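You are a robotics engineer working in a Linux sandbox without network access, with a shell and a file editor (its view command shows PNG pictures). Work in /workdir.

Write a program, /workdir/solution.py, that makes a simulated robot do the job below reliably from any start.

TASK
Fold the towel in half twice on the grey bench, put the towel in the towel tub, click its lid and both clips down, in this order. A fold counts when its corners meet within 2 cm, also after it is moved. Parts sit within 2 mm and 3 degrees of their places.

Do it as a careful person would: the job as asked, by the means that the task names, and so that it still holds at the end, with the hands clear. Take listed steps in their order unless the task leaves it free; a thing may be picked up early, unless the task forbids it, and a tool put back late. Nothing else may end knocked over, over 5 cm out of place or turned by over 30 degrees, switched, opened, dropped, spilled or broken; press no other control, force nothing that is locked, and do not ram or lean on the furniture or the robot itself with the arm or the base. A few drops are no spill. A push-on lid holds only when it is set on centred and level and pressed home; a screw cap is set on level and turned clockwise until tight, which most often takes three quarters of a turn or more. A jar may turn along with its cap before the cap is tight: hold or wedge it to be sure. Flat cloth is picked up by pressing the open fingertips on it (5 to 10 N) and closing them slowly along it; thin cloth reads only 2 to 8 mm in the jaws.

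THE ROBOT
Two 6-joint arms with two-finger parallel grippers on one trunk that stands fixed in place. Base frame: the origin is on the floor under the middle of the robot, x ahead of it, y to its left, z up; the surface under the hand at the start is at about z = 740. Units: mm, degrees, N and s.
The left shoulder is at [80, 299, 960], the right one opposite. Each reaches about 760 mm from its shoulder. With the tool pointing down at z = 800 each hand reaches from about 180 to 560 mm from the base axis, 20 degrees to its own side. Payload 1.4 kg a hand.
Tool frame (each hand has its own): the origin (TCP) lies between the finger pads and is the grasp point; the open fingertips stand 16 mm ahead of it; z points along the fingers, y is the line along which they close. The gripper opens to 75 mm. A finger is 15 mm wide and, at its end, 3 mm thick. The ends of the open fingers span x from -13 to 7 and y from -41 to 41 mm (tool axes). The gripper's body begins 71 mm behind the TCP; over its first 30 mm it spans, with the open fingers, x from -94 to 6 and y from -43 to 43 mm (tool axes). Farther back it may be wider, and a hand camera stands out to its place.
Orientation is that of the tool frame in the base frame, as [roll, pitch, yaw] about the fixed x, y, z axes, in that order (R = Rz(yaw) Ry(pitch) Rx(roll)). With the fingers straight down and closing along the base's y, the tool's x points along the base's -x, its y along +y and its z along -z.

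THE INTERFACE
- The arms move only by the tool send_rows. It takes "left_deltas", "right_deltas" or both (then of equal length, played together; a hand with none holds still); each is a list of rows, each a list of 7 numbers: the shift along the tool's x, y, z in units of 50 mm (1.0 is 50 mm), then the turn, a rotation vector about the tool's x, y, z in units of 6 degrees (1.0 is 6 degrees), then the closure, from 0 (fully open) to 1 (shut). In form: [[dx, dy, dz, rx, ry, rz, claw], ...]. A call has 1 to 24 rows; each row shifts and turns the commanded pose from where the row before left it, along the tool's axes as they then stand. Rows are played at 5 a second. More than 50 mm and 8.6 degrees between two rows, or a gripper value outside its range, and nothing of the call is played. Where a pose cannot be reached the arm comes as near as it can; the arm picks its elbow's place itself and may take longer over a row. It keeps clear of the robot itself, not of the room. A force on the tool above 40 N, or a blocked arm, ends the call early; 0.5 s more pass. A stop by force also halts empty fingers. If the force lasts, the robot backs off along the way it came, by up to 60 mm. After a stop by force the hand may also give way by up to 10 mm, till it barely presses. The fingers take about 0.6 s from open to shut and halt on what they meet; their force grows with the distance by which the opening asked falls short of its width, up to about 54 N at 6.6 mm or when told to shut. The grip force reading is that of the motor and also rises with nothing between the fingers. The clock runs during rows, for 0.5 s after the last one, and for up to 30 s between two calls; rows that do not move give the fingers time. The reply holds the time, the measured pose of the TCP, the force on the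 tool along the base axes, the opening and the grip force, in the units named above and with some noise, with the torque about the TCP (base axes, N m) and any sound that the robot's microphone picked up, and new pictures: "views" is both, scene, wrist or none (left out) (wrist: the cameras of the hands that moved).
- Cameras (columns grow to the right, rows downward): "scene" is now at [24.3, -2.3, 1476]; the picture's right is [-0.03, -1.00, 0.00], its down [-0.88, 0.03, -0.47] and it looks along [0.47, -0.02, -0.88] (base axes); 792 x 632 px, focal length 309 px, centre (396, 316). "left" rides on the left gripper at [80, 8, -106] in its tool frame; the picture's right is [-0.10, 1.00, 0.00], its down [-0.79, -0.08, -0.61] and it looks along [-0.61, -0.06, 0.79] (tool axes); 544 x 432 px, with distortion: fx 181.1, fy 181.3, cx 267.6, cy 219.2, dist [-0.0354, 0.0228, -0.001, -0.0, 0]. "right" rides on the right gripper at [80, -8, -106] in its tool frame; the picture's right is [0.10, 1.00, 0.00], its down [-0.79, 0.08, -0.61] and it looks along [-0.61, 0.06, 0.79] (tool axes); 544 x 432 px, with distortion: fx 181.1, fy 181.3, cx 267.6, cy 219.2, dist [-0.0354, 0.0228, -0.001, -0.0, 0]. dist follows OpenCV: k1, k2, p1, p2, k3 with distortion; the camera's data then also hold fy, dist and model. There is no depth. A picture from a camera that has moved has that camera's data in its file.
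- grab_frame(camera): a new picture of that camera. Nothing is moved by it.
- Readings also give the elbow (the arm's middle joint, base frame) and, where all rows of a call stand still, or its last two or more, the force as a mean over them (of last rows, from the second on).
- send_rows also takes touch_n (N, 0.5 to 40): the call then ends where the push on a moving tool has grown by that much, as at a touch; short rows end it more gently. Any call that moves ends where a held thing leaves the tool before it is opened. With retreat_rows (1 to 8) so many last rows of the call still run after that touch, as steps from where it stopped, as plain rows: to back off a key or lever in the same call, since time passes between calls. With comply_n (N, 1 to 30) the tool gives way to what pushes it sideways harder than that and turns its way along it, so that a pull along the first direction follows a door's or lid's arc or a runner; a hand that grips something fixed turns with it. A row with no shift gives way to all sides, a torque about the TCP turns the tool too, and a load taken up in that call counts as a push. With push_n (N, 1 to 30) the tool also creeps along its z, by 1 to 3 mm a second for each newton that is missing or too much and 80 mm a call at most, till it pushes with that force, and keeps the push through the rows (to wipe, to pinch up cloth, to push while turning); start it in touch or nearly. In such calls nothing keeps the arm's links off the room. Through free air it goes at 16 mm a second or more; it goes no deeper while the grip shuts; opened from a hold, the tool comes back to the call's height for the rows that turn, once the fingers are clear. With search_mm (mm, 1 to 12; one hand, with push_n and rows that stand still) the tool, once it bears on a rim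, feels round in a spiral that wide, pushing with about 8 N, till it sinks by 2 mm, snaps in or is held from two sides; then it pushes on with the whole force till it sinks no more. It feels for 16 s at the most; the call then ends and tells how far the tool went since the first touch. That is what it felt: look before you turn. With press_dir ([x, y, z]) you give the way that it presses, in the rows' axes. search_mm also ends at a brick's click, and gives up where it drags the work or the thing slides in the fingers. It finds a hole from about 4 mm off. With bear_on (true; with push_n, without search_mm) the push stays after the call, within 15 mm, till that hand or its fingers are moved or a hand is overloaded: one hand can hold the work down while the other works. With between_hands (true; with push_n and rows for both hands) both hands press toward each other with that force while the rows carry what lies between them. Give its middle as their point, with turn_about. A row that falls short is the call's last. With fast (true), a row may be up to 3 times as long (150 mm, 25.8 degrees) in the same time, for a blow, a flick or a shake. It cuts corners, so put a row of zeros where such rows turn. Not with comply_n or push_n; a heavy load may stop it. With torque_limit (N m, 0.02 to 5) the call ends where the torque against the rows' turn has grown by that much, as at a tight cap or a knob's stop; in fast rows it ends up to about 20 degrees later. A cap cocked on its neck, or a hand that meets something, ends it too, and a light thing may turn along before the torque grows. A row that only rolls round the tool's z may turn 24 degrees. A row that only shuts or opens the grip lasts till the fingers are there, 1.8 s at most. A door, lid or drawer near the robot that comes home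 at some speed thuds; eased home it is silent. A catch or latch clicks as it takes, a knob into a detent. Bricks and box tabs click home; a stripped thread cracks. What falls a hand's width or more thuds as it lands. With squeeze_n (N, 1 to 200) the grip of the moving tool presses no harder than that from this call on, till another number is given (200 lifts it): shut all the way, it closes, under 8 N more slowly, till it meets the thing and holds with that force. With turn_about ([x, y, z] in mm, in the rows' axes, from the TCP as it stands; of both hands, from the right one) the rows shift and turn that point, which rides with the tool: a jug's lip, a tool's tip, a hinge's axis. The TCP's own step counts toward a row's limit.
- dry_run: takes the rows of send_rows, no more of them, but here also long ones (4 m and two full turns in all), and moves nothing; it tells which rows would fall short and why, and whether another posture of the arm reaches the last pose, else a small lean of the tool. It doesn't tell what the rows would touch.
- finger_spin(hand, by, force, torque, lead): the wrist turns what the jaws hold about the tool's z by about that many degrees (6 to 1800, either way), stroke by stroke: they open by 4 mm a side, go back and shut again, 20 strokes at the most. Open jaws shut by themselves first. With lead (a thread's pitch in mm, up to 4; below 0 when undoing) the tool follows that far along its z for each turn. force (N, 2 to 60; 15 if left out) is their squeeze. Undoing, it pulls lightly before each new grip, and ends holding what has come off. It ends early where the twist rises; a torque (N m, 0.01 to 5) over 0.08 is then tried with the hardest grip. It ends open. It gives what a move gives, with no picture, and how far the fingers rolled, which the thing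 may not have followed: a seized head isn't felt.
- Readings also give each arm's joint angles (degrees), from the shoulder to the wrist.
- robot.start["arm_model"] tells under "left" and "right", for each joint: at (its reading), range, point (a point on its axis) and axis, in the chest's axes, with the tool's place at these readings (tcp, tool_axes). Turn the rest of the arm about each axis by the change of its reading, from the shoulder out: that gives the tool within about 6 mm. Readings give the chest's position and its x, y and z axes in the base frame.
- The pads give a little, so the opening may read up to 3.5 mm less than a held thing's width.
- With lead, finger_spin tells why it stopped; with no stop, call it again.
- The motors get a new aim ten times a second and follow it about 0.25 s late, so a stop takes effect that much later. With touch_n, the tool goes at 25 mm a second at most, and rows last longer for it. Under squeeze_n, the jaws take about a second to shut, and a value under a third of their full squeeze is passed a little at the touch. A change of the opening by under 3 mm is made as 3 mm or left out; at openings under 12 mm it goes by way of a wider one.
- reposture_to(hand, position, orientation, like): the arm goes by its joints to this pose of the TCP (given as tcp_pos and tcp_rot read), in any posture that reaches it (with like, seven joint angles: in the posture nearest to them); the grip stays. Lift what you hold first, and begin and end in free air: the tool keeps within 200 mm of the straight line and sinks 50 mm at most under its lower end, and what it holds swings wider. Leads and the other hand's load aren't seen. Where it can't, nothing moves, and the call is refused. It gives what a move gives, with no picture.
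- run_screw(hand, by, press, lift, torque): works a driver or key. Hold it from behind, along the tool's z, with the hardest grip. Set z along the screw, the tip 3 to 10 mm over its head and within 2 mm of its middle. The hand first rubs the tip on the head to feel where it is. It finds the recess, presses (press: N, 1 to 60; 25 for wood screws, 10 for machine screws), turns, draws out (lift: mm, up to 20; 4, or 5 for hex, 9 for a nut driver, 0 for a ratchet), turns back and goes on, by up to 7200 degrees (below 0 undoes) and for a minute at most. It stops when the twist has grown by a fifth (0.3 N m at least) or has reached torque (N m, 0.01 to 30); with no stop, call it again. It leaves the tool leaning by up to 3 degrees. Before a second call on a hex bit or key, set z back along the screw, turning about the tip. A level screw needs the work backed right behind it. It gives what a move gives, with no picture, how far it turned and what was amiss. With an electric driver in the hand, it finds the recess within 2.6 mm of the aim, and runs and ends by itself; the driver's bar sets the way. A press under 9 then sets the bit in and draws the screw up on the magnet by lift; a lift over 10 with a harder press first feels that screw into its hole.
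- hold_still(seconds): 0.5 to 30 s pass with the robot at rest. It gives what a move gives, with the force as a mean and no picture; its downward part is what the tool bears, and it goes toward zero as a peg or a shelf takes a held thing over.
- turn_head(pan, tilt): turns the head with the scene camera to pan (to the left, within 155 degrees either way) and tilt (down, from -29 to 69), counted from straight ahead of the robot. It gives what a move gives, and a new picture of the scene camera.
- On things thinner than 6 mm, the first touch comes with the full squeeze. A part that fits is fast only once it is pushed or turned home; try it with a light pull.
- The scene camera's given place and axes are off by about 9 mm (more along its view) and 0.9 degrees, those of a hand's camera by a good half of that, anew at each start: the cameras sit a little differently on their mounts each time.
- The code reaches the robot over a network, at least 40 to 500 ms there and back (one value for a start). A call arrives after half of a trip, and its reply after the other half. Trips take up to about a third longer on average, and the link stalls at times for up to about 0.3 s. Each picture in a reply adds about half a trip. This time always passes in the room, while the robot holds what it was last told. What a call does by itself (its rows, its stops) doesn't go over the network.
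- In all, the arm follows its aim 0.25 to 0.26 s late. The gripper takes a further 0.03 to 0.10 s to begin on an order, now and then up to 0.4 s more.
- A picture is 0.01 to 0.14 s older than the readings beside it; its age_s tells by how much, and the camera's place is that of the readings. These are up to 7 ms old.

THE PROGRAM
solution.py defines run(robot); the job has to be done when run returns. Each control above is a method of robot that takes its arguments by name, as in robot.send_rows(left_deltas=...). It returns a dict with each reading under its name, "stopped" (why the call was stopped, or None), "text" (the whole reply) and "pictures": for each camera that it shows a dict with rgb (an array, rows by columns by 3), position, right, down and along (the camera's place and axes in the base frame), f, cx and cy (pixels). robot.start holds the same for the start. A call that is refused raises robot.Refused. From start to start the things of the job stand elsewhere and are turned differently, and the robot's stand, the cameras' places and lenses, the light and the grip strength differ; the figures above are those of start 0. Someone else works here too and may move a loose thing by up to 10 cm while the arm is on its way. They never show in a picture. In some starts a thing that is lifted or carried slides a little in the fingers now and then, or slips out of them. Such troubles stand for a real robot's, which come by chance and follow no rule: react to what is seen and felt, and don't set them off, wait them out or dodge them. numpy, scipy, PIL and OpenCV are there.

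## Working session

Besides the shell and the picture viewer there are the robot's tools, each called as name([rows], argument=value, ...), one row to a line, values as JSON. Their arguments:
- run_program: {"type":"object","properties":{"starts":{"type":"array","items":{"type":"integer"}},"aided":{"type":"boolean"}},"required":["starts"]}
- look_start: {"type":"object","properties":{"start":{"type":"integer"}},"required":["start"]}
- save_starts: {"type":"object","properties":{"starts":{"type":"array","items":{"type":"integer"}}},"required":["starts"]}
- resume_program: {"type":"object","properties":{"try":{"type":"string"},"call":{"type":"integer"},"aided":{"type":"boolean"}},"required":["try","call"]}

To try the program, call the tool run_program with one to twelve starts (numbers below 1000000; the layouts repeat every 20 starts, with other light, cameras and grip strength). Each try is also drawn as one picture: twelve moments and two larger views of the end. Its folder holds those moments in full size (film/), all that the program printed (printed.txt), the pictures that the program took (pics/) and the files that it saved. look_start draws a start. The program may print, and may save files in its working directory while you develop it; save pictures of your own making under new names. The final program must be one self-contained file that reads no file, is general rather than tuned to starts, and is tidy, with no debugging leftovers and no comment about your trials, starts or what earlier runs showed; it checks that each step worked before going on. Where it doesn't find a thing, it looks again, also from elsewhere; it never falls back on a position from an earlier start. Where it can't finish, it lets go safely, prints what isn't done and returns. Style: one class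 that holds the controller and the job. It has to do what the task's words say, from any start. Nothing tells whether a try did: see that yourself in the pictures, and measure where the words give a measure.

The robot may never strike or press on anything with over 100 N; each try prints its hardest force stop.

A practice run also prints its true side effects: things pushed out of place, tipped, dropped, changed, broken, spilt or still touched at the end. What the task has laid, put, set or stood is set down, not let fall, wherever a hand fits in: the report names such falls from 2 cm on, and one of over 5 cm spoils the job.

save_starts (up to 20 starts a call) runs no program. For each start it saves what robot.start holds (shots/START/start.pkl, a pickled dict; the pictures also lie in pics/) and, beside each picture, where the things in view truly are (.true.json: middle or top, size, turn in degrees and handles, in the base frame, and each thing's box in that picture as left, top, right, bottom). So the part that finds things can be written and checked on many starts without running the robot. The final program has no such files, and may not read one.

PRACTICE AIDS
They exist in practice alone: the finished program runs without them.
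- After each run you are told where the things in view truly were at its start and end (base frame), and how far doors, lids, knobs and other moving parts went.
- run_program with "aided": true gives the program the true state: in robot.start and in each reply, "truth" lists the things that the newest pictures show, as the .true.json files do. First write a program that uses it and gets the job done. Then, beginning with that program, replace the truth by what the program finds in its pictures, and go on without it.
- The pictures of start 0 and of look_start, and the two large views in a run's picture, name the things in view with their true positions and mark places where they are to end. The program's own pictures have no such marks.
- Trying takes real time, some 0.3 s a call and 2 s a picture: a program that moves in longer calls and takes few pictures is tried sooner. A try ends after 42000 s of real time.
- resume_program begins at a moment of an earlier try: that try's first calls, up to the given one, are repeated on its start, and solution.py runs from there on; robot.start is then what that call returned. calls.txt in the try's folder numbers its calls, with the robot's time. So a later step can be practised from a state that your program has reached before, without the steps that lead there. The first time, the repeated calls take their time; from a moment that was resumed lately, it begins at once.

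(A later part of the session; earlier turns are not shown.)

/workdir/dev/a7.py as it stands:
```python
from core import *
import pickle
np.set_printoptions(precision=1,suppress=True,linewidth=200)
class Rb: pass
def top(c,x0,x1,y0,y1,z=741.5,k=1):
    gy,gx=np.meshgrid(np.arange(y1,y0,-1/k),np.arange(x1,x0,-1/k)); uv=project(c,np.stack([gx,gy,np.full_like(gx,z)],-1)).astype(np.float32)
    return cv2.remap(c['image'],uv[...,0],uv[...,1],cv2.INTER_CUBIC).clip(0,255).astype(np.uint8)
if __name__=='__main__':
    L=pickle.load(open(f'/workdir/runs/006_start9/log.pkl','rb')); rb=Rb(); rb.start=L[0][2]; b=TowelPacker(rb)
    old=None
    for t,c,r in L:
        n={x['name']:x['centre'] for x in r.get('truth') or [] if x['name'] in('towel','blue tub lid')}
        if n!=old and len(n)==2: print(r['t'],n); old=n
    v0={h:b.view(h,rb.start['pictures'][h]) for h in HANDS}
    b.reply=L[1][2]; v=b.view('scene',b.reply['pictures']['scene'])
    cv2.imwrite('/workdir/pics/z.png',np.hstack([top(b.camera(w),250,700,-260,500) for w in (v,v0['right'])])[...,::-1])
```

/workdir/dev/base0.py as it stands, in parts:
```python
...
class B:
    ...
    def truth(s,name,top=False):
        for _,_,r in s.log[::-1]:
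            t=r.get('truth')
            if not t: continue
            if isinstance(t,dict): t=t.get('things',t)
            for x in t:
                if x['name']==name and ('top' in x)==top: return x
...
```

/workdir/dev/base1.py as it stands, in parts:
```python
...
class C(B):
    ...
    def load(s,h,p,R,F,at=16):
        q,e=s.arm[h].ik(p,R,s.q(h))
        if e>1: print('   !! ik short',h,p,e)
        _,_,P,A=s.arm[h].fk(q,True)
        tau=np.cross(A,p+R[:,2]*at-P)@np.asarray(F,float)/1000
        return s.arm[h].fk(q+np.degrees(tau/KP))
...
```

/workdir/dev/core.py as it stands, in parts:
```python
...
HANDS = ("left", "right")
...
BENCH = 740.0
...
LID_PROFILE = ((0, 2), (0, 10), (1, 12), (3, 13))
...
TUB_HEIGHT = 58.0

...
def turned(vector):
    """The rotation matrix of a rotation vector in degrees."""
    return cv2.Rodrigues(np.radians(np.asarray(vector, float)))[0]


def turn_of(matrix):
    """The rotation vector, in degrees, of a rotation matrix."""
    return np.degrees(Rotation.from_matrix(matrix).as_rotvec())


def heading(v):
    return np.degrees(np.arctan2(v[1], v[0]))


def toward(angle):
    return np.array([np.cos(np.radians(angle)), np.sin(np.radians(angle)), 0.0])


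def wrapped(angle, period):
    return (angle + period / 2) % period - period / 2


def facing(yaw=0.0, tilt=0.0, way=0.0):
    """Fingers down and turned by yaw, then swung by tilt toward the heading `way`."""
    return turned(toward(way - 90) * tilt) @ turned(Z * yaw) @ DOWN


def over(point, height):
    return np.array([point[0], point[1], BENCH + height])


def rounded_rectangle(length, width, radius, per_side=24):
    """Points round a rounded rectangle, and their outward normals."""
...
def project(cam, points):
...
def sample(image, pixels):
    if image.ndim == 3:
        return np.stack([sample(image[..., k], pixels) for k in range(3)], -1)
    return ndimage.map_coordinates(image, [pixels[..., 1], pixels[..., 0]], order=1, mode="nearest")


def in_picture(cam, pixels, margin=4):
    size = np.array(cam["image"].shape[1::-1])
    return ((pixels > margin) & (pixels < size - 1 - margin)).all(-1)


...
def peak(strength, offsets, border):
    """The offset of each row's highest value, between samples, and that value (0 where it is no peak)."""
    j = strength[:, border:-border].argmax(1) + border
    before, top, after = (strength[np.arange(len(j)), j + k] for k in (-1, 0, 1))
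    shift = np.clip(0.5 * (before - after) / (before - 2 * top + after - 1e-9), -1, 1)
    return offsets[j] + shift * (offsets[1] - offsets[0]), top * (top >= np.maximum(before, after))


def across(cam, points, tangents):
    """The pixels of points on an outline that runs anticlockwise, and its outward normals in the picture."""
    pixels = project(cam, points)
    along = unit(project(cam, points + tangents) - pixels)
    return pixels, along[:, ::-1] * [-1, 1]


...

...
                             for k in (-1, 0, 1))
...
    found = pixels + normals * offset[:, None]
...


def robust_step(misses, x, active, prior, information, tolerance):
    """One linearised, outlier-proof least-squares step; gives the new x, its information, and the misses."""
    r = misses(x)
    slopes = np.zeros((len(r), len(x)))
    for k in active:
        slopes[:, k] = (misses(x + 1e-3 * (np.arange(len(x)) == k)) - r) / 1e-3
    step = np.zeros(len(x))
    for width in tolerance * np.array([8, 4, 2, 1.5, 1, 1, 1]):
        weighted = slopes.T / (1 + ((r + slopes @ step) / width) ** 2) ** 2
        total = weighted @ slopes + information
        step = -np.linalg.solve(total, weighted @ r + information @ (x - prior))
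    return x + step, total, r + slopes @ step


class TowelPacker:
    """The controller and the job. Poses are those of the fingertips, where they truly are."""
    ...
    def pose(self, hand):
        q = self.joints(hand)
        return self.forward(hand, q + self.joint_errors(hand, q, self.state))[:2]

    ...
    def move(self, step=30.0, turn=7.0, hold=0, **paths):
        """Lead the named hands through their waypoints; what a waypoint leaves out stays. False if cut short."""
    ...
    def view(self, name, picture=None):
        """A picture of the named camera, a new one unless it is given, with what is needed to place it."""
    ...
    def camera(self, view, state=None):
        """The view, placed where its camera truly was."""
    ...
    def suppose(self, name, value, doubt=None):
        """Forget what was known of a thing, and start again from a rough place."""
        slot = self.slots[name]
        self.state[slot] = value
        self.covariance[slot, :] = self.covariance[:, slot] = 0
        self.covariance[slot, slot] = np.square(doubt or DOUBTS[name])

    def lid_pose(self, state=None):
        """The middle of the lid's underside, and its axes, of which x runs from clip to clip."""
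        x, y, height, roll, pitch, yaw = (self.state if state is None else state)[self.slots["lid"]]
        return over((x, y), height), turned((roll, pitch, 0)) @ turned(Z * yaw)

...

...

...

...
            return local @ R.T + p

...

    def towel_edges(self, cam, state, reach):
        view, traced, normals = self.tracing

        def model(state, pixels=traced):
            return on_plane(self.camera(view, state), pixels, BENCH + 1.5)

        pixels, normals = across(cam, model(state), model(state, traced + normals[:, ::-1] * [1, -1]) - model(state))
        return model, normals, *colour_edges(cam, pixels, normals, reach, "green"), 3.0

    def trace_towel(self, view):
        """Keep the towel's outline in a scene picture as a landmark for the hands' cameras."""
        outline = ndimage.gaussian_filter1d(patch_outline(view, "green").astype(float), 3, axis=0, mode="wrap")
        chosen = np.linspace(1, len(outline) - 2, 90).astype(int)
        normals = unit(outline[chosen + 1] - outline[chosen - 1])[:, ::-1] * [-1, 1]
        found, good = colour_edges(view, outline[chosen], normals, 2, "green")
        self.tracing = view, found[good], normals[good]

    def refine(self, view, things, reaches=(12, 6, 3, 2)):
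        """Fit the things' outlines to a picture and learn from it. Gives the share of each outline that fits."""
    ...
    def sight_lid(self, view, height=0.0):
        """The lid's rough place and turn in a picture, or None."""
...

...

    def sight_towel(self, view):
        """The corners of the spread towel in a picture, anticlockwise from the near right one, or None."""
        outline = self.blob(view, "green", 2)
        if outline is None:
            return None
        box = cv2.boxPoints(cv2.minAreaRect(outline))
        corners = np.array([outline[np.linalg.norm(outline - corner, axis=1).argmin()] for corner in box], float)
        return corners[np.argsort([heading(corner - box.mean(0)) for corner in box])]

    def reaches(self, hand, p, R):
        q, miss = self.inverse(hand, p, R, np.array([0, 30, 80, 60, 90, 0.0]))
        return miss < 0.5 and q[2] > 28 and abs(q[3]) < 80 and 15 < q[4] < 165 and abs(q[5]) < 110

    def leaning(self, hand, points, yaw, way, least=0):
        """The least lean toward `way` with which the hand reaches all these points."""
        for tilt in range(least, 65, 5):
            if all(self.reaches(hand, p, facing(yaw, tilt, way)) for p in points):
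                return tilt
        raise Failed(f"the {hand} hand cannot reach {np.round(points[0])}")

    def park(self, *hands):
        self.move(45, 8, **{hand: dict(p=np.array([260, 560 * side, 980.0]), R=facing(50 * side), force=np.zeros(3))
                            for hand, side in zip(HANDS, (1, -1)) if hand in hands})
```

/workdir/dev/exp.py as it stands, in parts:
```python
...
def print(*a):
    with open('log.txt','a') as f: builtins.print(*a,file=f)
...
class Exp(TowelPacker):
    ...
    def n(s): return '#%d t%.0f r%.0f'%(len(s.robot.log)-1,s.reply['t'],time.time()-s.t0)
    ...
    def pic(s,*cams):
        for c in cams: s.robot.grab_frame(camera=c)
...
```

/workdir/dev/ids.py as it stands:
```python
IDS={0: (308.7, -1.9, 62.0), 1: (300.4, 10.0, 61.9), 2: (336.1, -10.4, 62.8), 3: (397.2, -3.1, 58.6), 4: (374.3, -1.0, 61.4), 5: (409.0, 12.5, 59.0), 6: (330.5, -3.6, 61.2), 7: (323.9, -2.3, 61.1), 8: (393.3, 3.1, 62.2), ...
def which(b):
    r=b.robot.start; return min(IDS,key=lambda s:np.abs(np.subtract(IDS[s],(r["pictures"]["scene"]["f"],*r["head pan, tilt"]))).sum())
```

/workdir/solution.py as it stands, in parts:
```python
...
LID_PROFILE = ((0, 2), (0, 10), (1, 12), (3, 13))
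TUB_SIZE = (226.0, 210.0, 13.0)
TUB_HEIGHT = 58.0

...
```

View /workdir/pics/z.png

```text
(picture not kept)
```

```bash
cd /workdir/dev; python3 - <<'E'
s=open('core.py').read()
s=s.replace('''def robust_step(''','''def bright_lines(cam, pixels, normals, reach, widths):
    """Where, along each normal, a pale line of about this width in pixels stands out."""
    offsets = np.arange(-reach - 1, reach + 1.1, 0.5)
    grey = cv2.GaussianBlur(cam["image"].min(2), (0, 0), 0.6)
    side = (widths / 2 + 1.5)[:, None]
    before, middle, after = (sample(grey, pixels[:, None] + normals[:, None] * (offsets + k * side)[..., None])
                             for k in (-1, 0, 1))
    offset, strength = peak(ndimage.gaussian_filter1d(middle - np.maximum(before, after), 1, axis=1), offsets, 2)
    found = pixels + normals * offset[:, None]
    return found, (strength > 4) & (sample(grey, found) > 90) & in_picture(cam, found)


def robust_step(''')
s=s.replace('''    def towel_edges(''','''    def tub_pose(self, state=None):
        """The middle of the tub's rim, and its axes, of which x runs from catch to catch."""
        x, y, yaw = (self.state if state is None else state)[self.slots["tub"]]
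        return over((x, y), TUB_HEIGHT), turned(Z * yaw)

    def tub_edges(self, cam, state, reach):
        ring, outward = rounded_rectangle(*TUB_RIM)

        def model(state, local=ring):
            p, R = self.tub_pose(state)
            return local @ R.T + p

        pixels, normals = across(cam, model(state), np.cross(Z, outward) @ self.tub_pose(state)[1].T)
        widths = np.abs(((project(cam, model(state, ring + TUB_WALL * outward)) - pixels) * normals).sum(1))
        return model, normals, *bright_lines(cam, pixels, normals, reach, widths), 1.0

    def towel_edges(''')
s=s.replace('''TUB_SIZE = (226.0, 210.0, 13.0)
''','''TUB_RIM = (223.0, 207.0, 11.5)
TUB_WALL = 3.0
''')
s=s.replace('''    def sight_towel(''','''    def sight_tub(self, view):
        """The tub's rough place and turn in a scene picture, found by its thin pale rim, or None."""
        cell, half = 2.5, 64
        grey = cv2.GaussianBlur(view["image"].min(2), (0, 0), 0.6)
        thin = np.minimum(cv2.morphologyEx(grey, cv2.MORPH_TOPHAT, np.ones((5, 5))), 12) * (grey > 90)
        grid = np.stack(np.broadcast_arrays(*np.ogrid[150:1000:cell, -450:750:cell], BENCH + TUB_HEIGHT), -1)
        plan = sample(thin, project(self.camera(view), grid)).astype(np.float32)
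        best = (0, None)
        for yaw in np.arange(-45, 135, 2.0):
            ring = (rounded_rectangle(*TUB_RIM)[0] @ turned(Z * yaw).T)[:, 1::-1] / cell + half
            shape = cv2.polylines(np.zeros((2 * half + 1,) * 2, np.uint8), [np.int32(ring * 16)], True, 255, 1, cv2.LINE_AA, 4)
            shape = shape.astype(np.float32) / float(shape.sum())
            _, score, _, (j, i) = cv2.minMaxLoc(cv2.filter2D(plan, -1, shape - cv2.GaussianBlur(shape, (0, 0), 3)))
            if score > best[0]:
                best = score, np.r_[grid[i, j, :2], yaw]
        self.tub_score = best[0]
        return best[1] if best[0] > 2 else None

    def sight_towel(''')
open('core.py','w').write(s)
E
cat > a10.py <<'E'
from core import *
import pickle,time,sys
np.set_printoptions(precision=1,suppress=True,linewidth=200)
class Rb: pass
for s in (0,1,2,4,6,7,8,10,12,16,17,19):
    L=pickle.load(open(f'/workdir/runs/010_start{s}/log.pkl','rb'))[0]; rb=Rb(); rb.start=L[0][2]; b=TowelPacker(rb)
    b.reply=L[1][2]; v=b.view('scene',L[2][2]['pictures']['scene']); T={x['name']:x for x in L[2][2]['truth'] if 'centre' in x}
    b.suppose('lid',b.sight_lid(v)); b.refine(v,('lid',),(4,2,2)); t=time.time(); g=b.sight_tub(v); t=time.time()-t
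    st,cv=b.state.copy(),b.covariance.copy(); o=[]
    for d in (90,0):
        b.state,b.covariance=st.copy(),cv.copy(); b.suppose('tub',g+[0,0,d]); o.append(b.refine(v,('tub',),(3,2,1.5)))
    tt,tl=T['towel tub'],T['blue tub lid']
    print(s,'%.1f %.2fs'%(b.tub_score,t),np.round(np.ravel(o)*100),b.state[b.slots['tub']][:2]-tt['centre'][:2],'%.1f'%wrapped(b.state[-1]-tt['yaw'],180),'lid',b.lid_pose()[0][:2]-tl['centre'][:2],'%.1f'%wrapped(b.state[-4]-tl['yaw'],180))
E
python3 a10.py
```

```text
0 3.8 1.26s [45. 61.] [7.6 9. ] 0.6 lid [8.4 4.8] 0.7
1 3.5 1.14s [28. 48.] [-0.1  9.7] 0.9 lid [-1.9  3. ] 1.4
2 3.7 1.11s [19. 63.] [10.6 -1.1] -0.1 lid [11.7 -1.9] -0.4
4 3.7 1.18s [22. 69.] [10.  10.3] 0.7 lid [9.1 8.6] -0.3
6 3.3 1.17s [47. 55.] [28.5 -6.9] 89.3 lid [20.8  0. ] -0.5
7 4.1 1.12s [42. 70.] [4.2 1.3] 0.1 lid [ 4.5 -0.9] 0.7
8 3.5 1.09s [48. 71.] [-7.1  3.7] 1.0 lid [-8.1 -1.2] 0.8
10 2.9 1.12s [28. 52.] [6.2 2.3] 0.2 lid [ 6.1 -0.7] 0.2
12 3.4 1.11s [38. 57.] [ 9.5 -0.4] 0.5 lid [ 8.9 -5.2] 0.4
16 3.6 1.09s [19. 68.] [-2.7  4.1] 0.3 lid [-3.8  1.8] 0.2
17 3.4 1.13s [32. 54.] [12.9 14.1] 0.9 lid [11.2  9.7] 0.8
19 3.2 1.08s [32. 54.] [5.9 7.7] 0.6 lid [7.  6.3] 0.6
```

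```bash
cd /workdir/dev; cat > a11.py <<'E'
from core import *
from a7 import top
import pickle,time,sys
class Rb: pass
ims=[]
for s in (6,1,10):
    L=pickle.load(open(f'/workdir/runs/010_start{s}/log.pkl','rb'))[0]; rb=Rb(); rb.start=L[0][2]; b=TowelPacker(rb)
    b.reply=L[1][2]; v=b.view('scene',L[2][2]['pictures']['scene']); T={x['name']:x for x in L[2][2]['truth'] if 'centre' in x}
    b.suppose('lid',b.sight_lid(v)); b.refine(v,('lid',),(4,2,2)); g=b.sight_tub(v); print(b.state[:6])
    im=top(b.camera(v),g[0]-170,g[0]+170,g[1]-170,g[1]+170,798,1.5)[:508,:508].copy()
    for p in rounded_rectangle(*TUB_RIM,per_side=8)[0]@turned(Z*g[2]).T: cv2.circle(im,(int((170-p[1])*1.5),int((170-p[0])*1.5)),1,(255,0,0),-1)
    ims.append(im)
cv2.imwrite('../pics/z.png',np.hstack(ims)[...,::-1])
E
python3 a11.py
```

```text
[  0.5  -3.7 -18.5   1.1  -0.1   0. ]
[-0.1  2.6  9.4  0.1 -0.  -0. ]
[ 0.2 -0.3 -5.   0.8  0.  -0. ]
```

View /workdir/pics/z.png

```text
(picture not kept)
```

```bash
cd /workdir/dev; python3 - <<'E'
s=open('core.py').read()
s=s.replace('''        thin = np.minimum(cv2.morphologyEx(grey, cv2.MORPH_TOPHAT, np.ones((5, 5))), 12) * (grey > 90)
''','''        palest = np.clip((grey / cv2.dilate(grey + 1, np.ones((11, 11))) - 0.8) / 0.12, 0, 1) * (grey > 90)
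        thin = np.clip(grey - cv2.GaussianBlur(grey, (0, 0), 1.6), 0, 8) * palest
''').replace("best[0] > 2 else","best[0] > 1.2 else")
open('core.py','w').write(s)
E
sed -i 's/for d in (90,0):/for d in (90,0):/' a10.py; python3 a10.py
```

```text
0 2.9 1.10s [45. 61.] [7.6 9. ] 0.6 lid [8.4 4.8] 0.7
1 3.1 1.12s [28. 48.] [-0.1  9.7] 0.9 lid [-1.9  3. ] 1.4
2 2.4 1.14s [19. 63.] [10.6 -1.1] -0.1 lid [11.7 -1.9] -0.4
4 2.8 1.12s [22. 69.] [10.  10.3] 0.7 lid [9.1 8.6] -0.3
6 3.3 1.14s [54. 47.] [18.2 -0.1] -0.8 lid [18.  -1.7] -0.5
7 3.2 1.12s [42. 70.] [4.2 1.3] 0.1 lid [ 4.5 -0.9] 0.7
8 2.8 1.13s [48. 71.] [-7.1  3.7] 1.0 lid [-8.1 -1.2] 0.8
10 3.3 1.08s [28. 52.] [6.2 2.3] 0.2 lid [ 6.1 -0.7] 0.2
12 3.3 1.08s [25. 57.] [ 9.5 -0.6] 0.5 lid [ 8.9 -5.5] 0.4
16 3.0 1.11s [34. 68.] [-2.7  3.9] 0.3 lid [-3.8  1.5] 0.2
17 3.0 1.10s [32. 54.] [12.9 14.1] 0.9 lid [11.2  9.7] 0.8
19 2.8 1.10s [24. 54.] [6.1 7.4] 0.7 lid [7.1 6. ] 0.6
```

```bash
cd /workdir/dev; cat > lid.py <<'E'

    # ---- Finding things ----

    def find_tub(self, view):
        rough = self.sight_tub(view)
        if rough is None:
            return False
        self.suppose("tub", rough)
        return self.refine(view, ("tub",), (3, 2, 1.5))[0] > 0.25

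    def find_lid(self, view, height=0.0):
        rough = self.sight_lid(view, height)
        if rough is None:
            return False
        self.suppose("lid", rough)
        return self.refine(view, ("lid",), (4, 2, 2))[0] > 0.25

    # ---- The lid ----

    def handle_grip(self, p, R, yaw, tilt):
        """The hand's pose on the handle of a lid at this pose, with the hand's heading nearest to yaw."""
        yaw += wrapped(heading(R[:, 0]) - yaw, 90)
        return p + Z * HANDLE_GRIP, facing(yaw, tilt, yaw)

    def carry_lid(self, p, R):
        """The waypoint that brings the held lid from where it was last seen to this pose."""
        (lid_p, lid_R), aim = self.held
        turn = R @ lid_R.T
        return dict(p=p + turn @ (aim["p"] - lid_p), R=turn @ aim["R"])

    def see_held_lid(self, grip, *cameras):
        tip, R = self.pose("left")
        p, R = tip + R @ grip[0], R @ grip[1]
        yaw = heading(R[:, 0])
        self.suppose("lid", (*(p - Z * BENCH), *turn_of(R @ turned(-Z * yaw))[:2], yaw), (4, 4, 3, 2, 2, 2))
        fits = [self.refine(self.view(name), ("lid",), (4, 2, 2) if name == "scene" else (14, 8, 4, 2))[0] for name in cameras]
        self.held = self.lid_pose(), self.aim["left"]
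        return fits

    def clip_path(self, p, R, side, opening=58.0, roll=30.0):
        """Waypoints that sweep a clip down with one fingertip and bring the other to rest on the lid."""
        outward = side * R[:, 0]
        yaw = wrapped(heading(outward) + 90, 180)
        lean = turned(np.cross(Z, outward) * roll)
        pivot = p + outward * CLIP_PIVOT[0] + Z * CLIP_PIVOT[1]
        points = [pivot + outward * out + Z * up - lean @ outward * opening / 2
                  for out, up in ((22, 55), (22, 15), (22, -4), (18, -15), (11, -23))]
        tilt = next((t for t in range(10, 46, 5) if all(self.reaches("left", q, lean @ facing(yaw, t, yaw)) for q in points)), None)
        return tilt and [dict(p=q, R=lean @ facing(yaw, tilt, yaw), opening=opening) for q in points]
E
sed -i 's/^TUB_RIM/HANDLE_GRIP = 21.0\nCLIP_PIVOT = (119.0, 10.0)\nSEAT = 49.0\nTUB_RIM/' core.py
cat > mk.sh <<'E'
cd /workdir/dev; cat core.py lid.py exp.py arm0.py ids.py $@ > ../solution.py; python3 -m py_compile ../solution.py; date
E
cat > e8.py <<'E'
O=np.zeros(3)
def st(b,tag):
    T=b.robot.truth; t,l,a,c=[T[k] for k in('towel tub','blue tub lid','left tub clip','right tub clip')]
    print('ST',b.n(),tag,'tub',t['centre'][:2],t['yaw'],t['tilt'],'lid-tub',(np.array(a['pivot'])+c['pivot'])/2-[*t['centre'][:2],799],wrapped(l['yaw']-t['yaw'],180),l['tilt'],'clips',a['now'],c['now'],'op',b.reply['left_opening'],'F',b.reply['left_wrist_force'],'err',b.pose('left')[0]-b.aim['left']['p'])
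def main(b):
    sid=which(b)
    miss,wig,N,op,roll={0:((0,0,0),0,15,58,30),1:((4,0,0),6,15,58,30),3:((0,-4,0),6,20,58,30),5:((0,0,0),6,10,58,30),7:((0,0,0),0,15,48,38),9:((-5,5,0),8,15,70,25),12:((0,0,3),6,10,48,38),15:((0,0,0),6,20,48,38)}[sid]
    V=[b.view(h,b.robot.start['pictures'][h]) for h in HANDS]
    b.park(*HANDS); v=b.view('scene'); print(b.find_lid(v),b.find_tub(v)); b.trace_towel(v)
    for w in V: b.refine(w,('lid','towel'),(40,25,15,8,4,2))
    tp,tR=b.tub_pose(); seat=over(tp,SEAT); ty=wrapped(heading(tR[:,0]),90); cross=abs(tR[0,0])>.7
    tilt=b.leaning('left',[seat+Z*(HANDLE_GRIP+30)],ty,ty,20); print('tilt',tilt,cross)
    b.move(45,8,hold=2,left=[dict(p=np.array([330,400,960.]),R=facing(20,10,20)),dict(p=over(tp-toward(ty)*40,150),R=facing(ty,tilt+5,ty))])
    print('tubview',b.refine(b.view('left'),('lid','tub'),(14,8,4,2)))
    if cross:
        R=facing(ty,20,ty); q=tp-toward(ty)*110
        b.move(20,left=[dict(p=over(q+toward(ty)*25,90),R=R),dict(p=over(q+toward(ty)*25,44))]); b.move(6,left=[dict(p=over(q-toward(ty)*8,44)),dict(p=over(q+toward(ty)*8,48))]); st(b,'pulled')
        b.move(30,hold=2,left=[dict(p=over(q,100)),dict(p=over(tp-toward(ty)*50,150),R=facing(ty,tilt+5,ty))])
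        b.suppose('tub',b.state[b.slots['tub']]-[*toward(ty)[:2]*14,0],(10,5,3)); print('tubview',b.refine(b.view('left'),('lid','tub'),(14,8,4,2)))
        tp,tR=b.tub_pose(); seat=over(tp,SEAT); ty=wrapped(heading(tR[:,0]),90); tilt=b.leaning('left',[seat+Z*(HANDLE_GRIP+30)],ty,ty,20)
    print('est',tp,heading(tR[:,0]),b.lid_pose()[0],b.robot.truth['blue tub lid']['centre'])
    p,R=b.handle_grip(*b.lid_pose(),-90*cross,tilt)
    b.move(45,8,hold=2,left=dict(p=p+Z*110,R=R)); print('lidview',b.refine(b.view('left'),('lid','tub'),(14,8,4,2)))
    p,R=b.handle_grip(*b.lid_pose(),-90*cross,tilt); home=b.lid_pose(); tp,tR=b.tub_pose(); seat=over(tp,SEAT)
    b.move(20,hold=1,left=[dict(p=p+Z*35,R=R,opening=45 if cross else 75),dict(p=p+Z*10),dict(p=p)]); st(b,'down'); b.move(left=dict(opening=0)); st(b,'shut')
    tip,Rh=b.pose('left'); grip=(Rh.T@(home[0]-tip),Rh.T@home[1])
    b.move(15,hold=1,left=dict(p=p+Z*95)); print(b.see_held_lid(grip,'left'),b.state[b.slots['lid']]); st(b,'lift')
    lidR=turned(Z*(ty-heading(R[:,2])))@home[1]
    b.move(20,6,hold=2,left=[b.carry_lid(seat+Z*45,lidR),b.carry_lid(seat+Z*25,lidR)])
    for z in (17,15):
        print(b.see_held_lid(grip,'left','scene'),b.lid_pose()[0]-seat,turn_of(b.lid_pose()[1]@lidR.T)); st(b,'over')
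        b.move(8,hold=1,left=b.carry_lid(seat+Z*z,lidR))
    st(b,'over'); s2=seat+[*miss[:2],0]; R2=turned(Z*miss[2])@lidR
    b.move(4,left=[b.carry_lid(s2+Z*15,R2),b.carry_lid(s2,R2),dict(force=-Z*2)]); st(b,'set')
    if wig:
        for k in range(2):
            b.move(left=[b.carry_lid(s2+toward(a)*wig*(k+1),R2) for a in range(0,400,40)]+[b.carry_lid(s2,R2)]); st(b,'wiggle')
    for F in (8,16,25):
        b.move(left=dict(force=-Z*F)); st(b,F)
        if b.heard: break
    b.move(left=dict(force=-Z*1)); print(b.see_held_lid(grip,'left','scene'),b.lid_pose()[0]-seat,turn_of(b.lid_pose()[1]@lidR.T)); st(b,'pressed')
    wp,wR=seat,lidR
    if cross: wp,wR=over(home[0]+X*60,SEAT),home[1]
    while not all(b.clip_path(wp,wR,s,op,roll) for s in (1,-1)): wp=wp-X*10
    print('work',wp-seat)
    if np.linalg.norm(wp-seat)>1:
        b.move(12,5,hold=1,left=[b.carry_lid(seat+(wp-seat)*.4,lidR),b.carry_lid(wp,wR)]); st(b,'pulled'); b.see_held_lid(grip,'left')
    p=b.aim['left']['p']; b.move(left=[dict(force=O),dict(opening=75),{},{},dict(p=p+Z*110-X*10)],hold=1)
    x=b.state[b.slots['lid']]; b.suppose('lid',(*x[:2],SEAT,0,0,x[5]),(8,8,.1,.05,.05,4)); print(b.refine(b.view('left'),('lid',),(14,8,4,2)))
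    for side in (1,-1):
        P=b.clip_path(*b.lid_pose(),side,op,roll)
        if not P: print('no path'); continue
        b.move(30,8,left=[{**P[0],'p':P[0]['p']+Z*20},P[0]]); b.pic('left'); b.move(6,left=P[1:]); st(b,'swept'); b.move(left=dict(force=-Z*N)); st(b,'bear'); b.pic('left','scene')
        for d in (8,14,20):
            b.move(left=[dict(opening=op-d,p=P[-1]['p']+Z*.5*(k%2)) for k in range(3)]); st(b,'squeeze')
        b.pic('left')
        b.move(left=[dict(opening=op+10),{},dict(force=O),P[0],dict(p=P[0]['p']+Z*20)]); st(b,'off')
    b.park('left'); b.pic('scene'); st(b,'end')
E
sh mk.sh e8.py; for s in 0 7; do python3 fake.py ../runs/010_start$s 14 2>&1 | grep -v ^reach | cut -c1-150| tail -8; done
```

```text
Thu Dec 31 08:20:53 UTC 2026
ST #45 t59 r5 squeeze tub [608.0, 284.0] -103.0 0 lid-tub [-268.   -54.5  -49. ] 18.0 0 clips 99.8 99.8 op 44.0 F [0.1, 0.2, 0.3] err [-48.3  -5.3 -71
   >> 46 ['']
ST #46 t60 r5 squeeze tub [608.0, 284.0] -103.0 0 lid-tub [-268.   -54.5  -49. ] 18.0 0 clips 99.8 99.8 op 38.0 F [0.1, 0.2, 0.3] err [-48.3  -5.3 -71
   >> 48 ['']
ST #48 t64 r5 off tub [608.0, 284.0] -103.0 0 lid-tub [-268.   -54.5  -49. ] 18.0 0 clips 99.8 99.8 op 58.0 F [0.1, 0.2, 0.3] err [-0.  0. -0.]
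   >> 49 ['']
ST #50 t67 r5 end tub [608.0, 284.0] -103.0 0 lid-tub [-268.   -54.5  -49. ] 18.0 0 clips 99.8 99.8 op 58.0 F [0.1, 0.2, 0.3] err [-0. -0. -0.]

ST #52 t75 r5 squeeze tub [595.0, 138.0] -3.0 0 lid-tub [-256.    18.5  -49. ] 89.0 0 clips 99.9 99.9 op 34.0 F [0.4, 0.3, 0.6] err [-26.1 -10.6 -55.9
   >> 53 ['']
ST #53 t77 r5 squeeze tub [595.0, 138.0] -3.0 0 lid-tub [-256.    18.5  -49. ] 89.0 0 clips 99.9 99.9 op 27.999999999999996 F [0.4, 0.3, 0.6] err [-26
   >> 55 ['']
ST #55 t80 r5 off tub [595.0, 138.0] -3.0 0 lid-tub [-256.    18.5  -49. ] 89.0 0 clips 99.9 99.9 op 48.0 F [0.4, 0.3, 0.6] err [ 0. -0. -0.]
   >> 56 ['']
ST #57 t83 r5 end tub [595.0, 138.0] -3.0 0 lid-tub [-256.    18.5  -49. ] 89.0 0 clips 99.9 99.9 op 48.0 F [0.4, 0.3, 0.6] err [ 0.  0. -0.]
```

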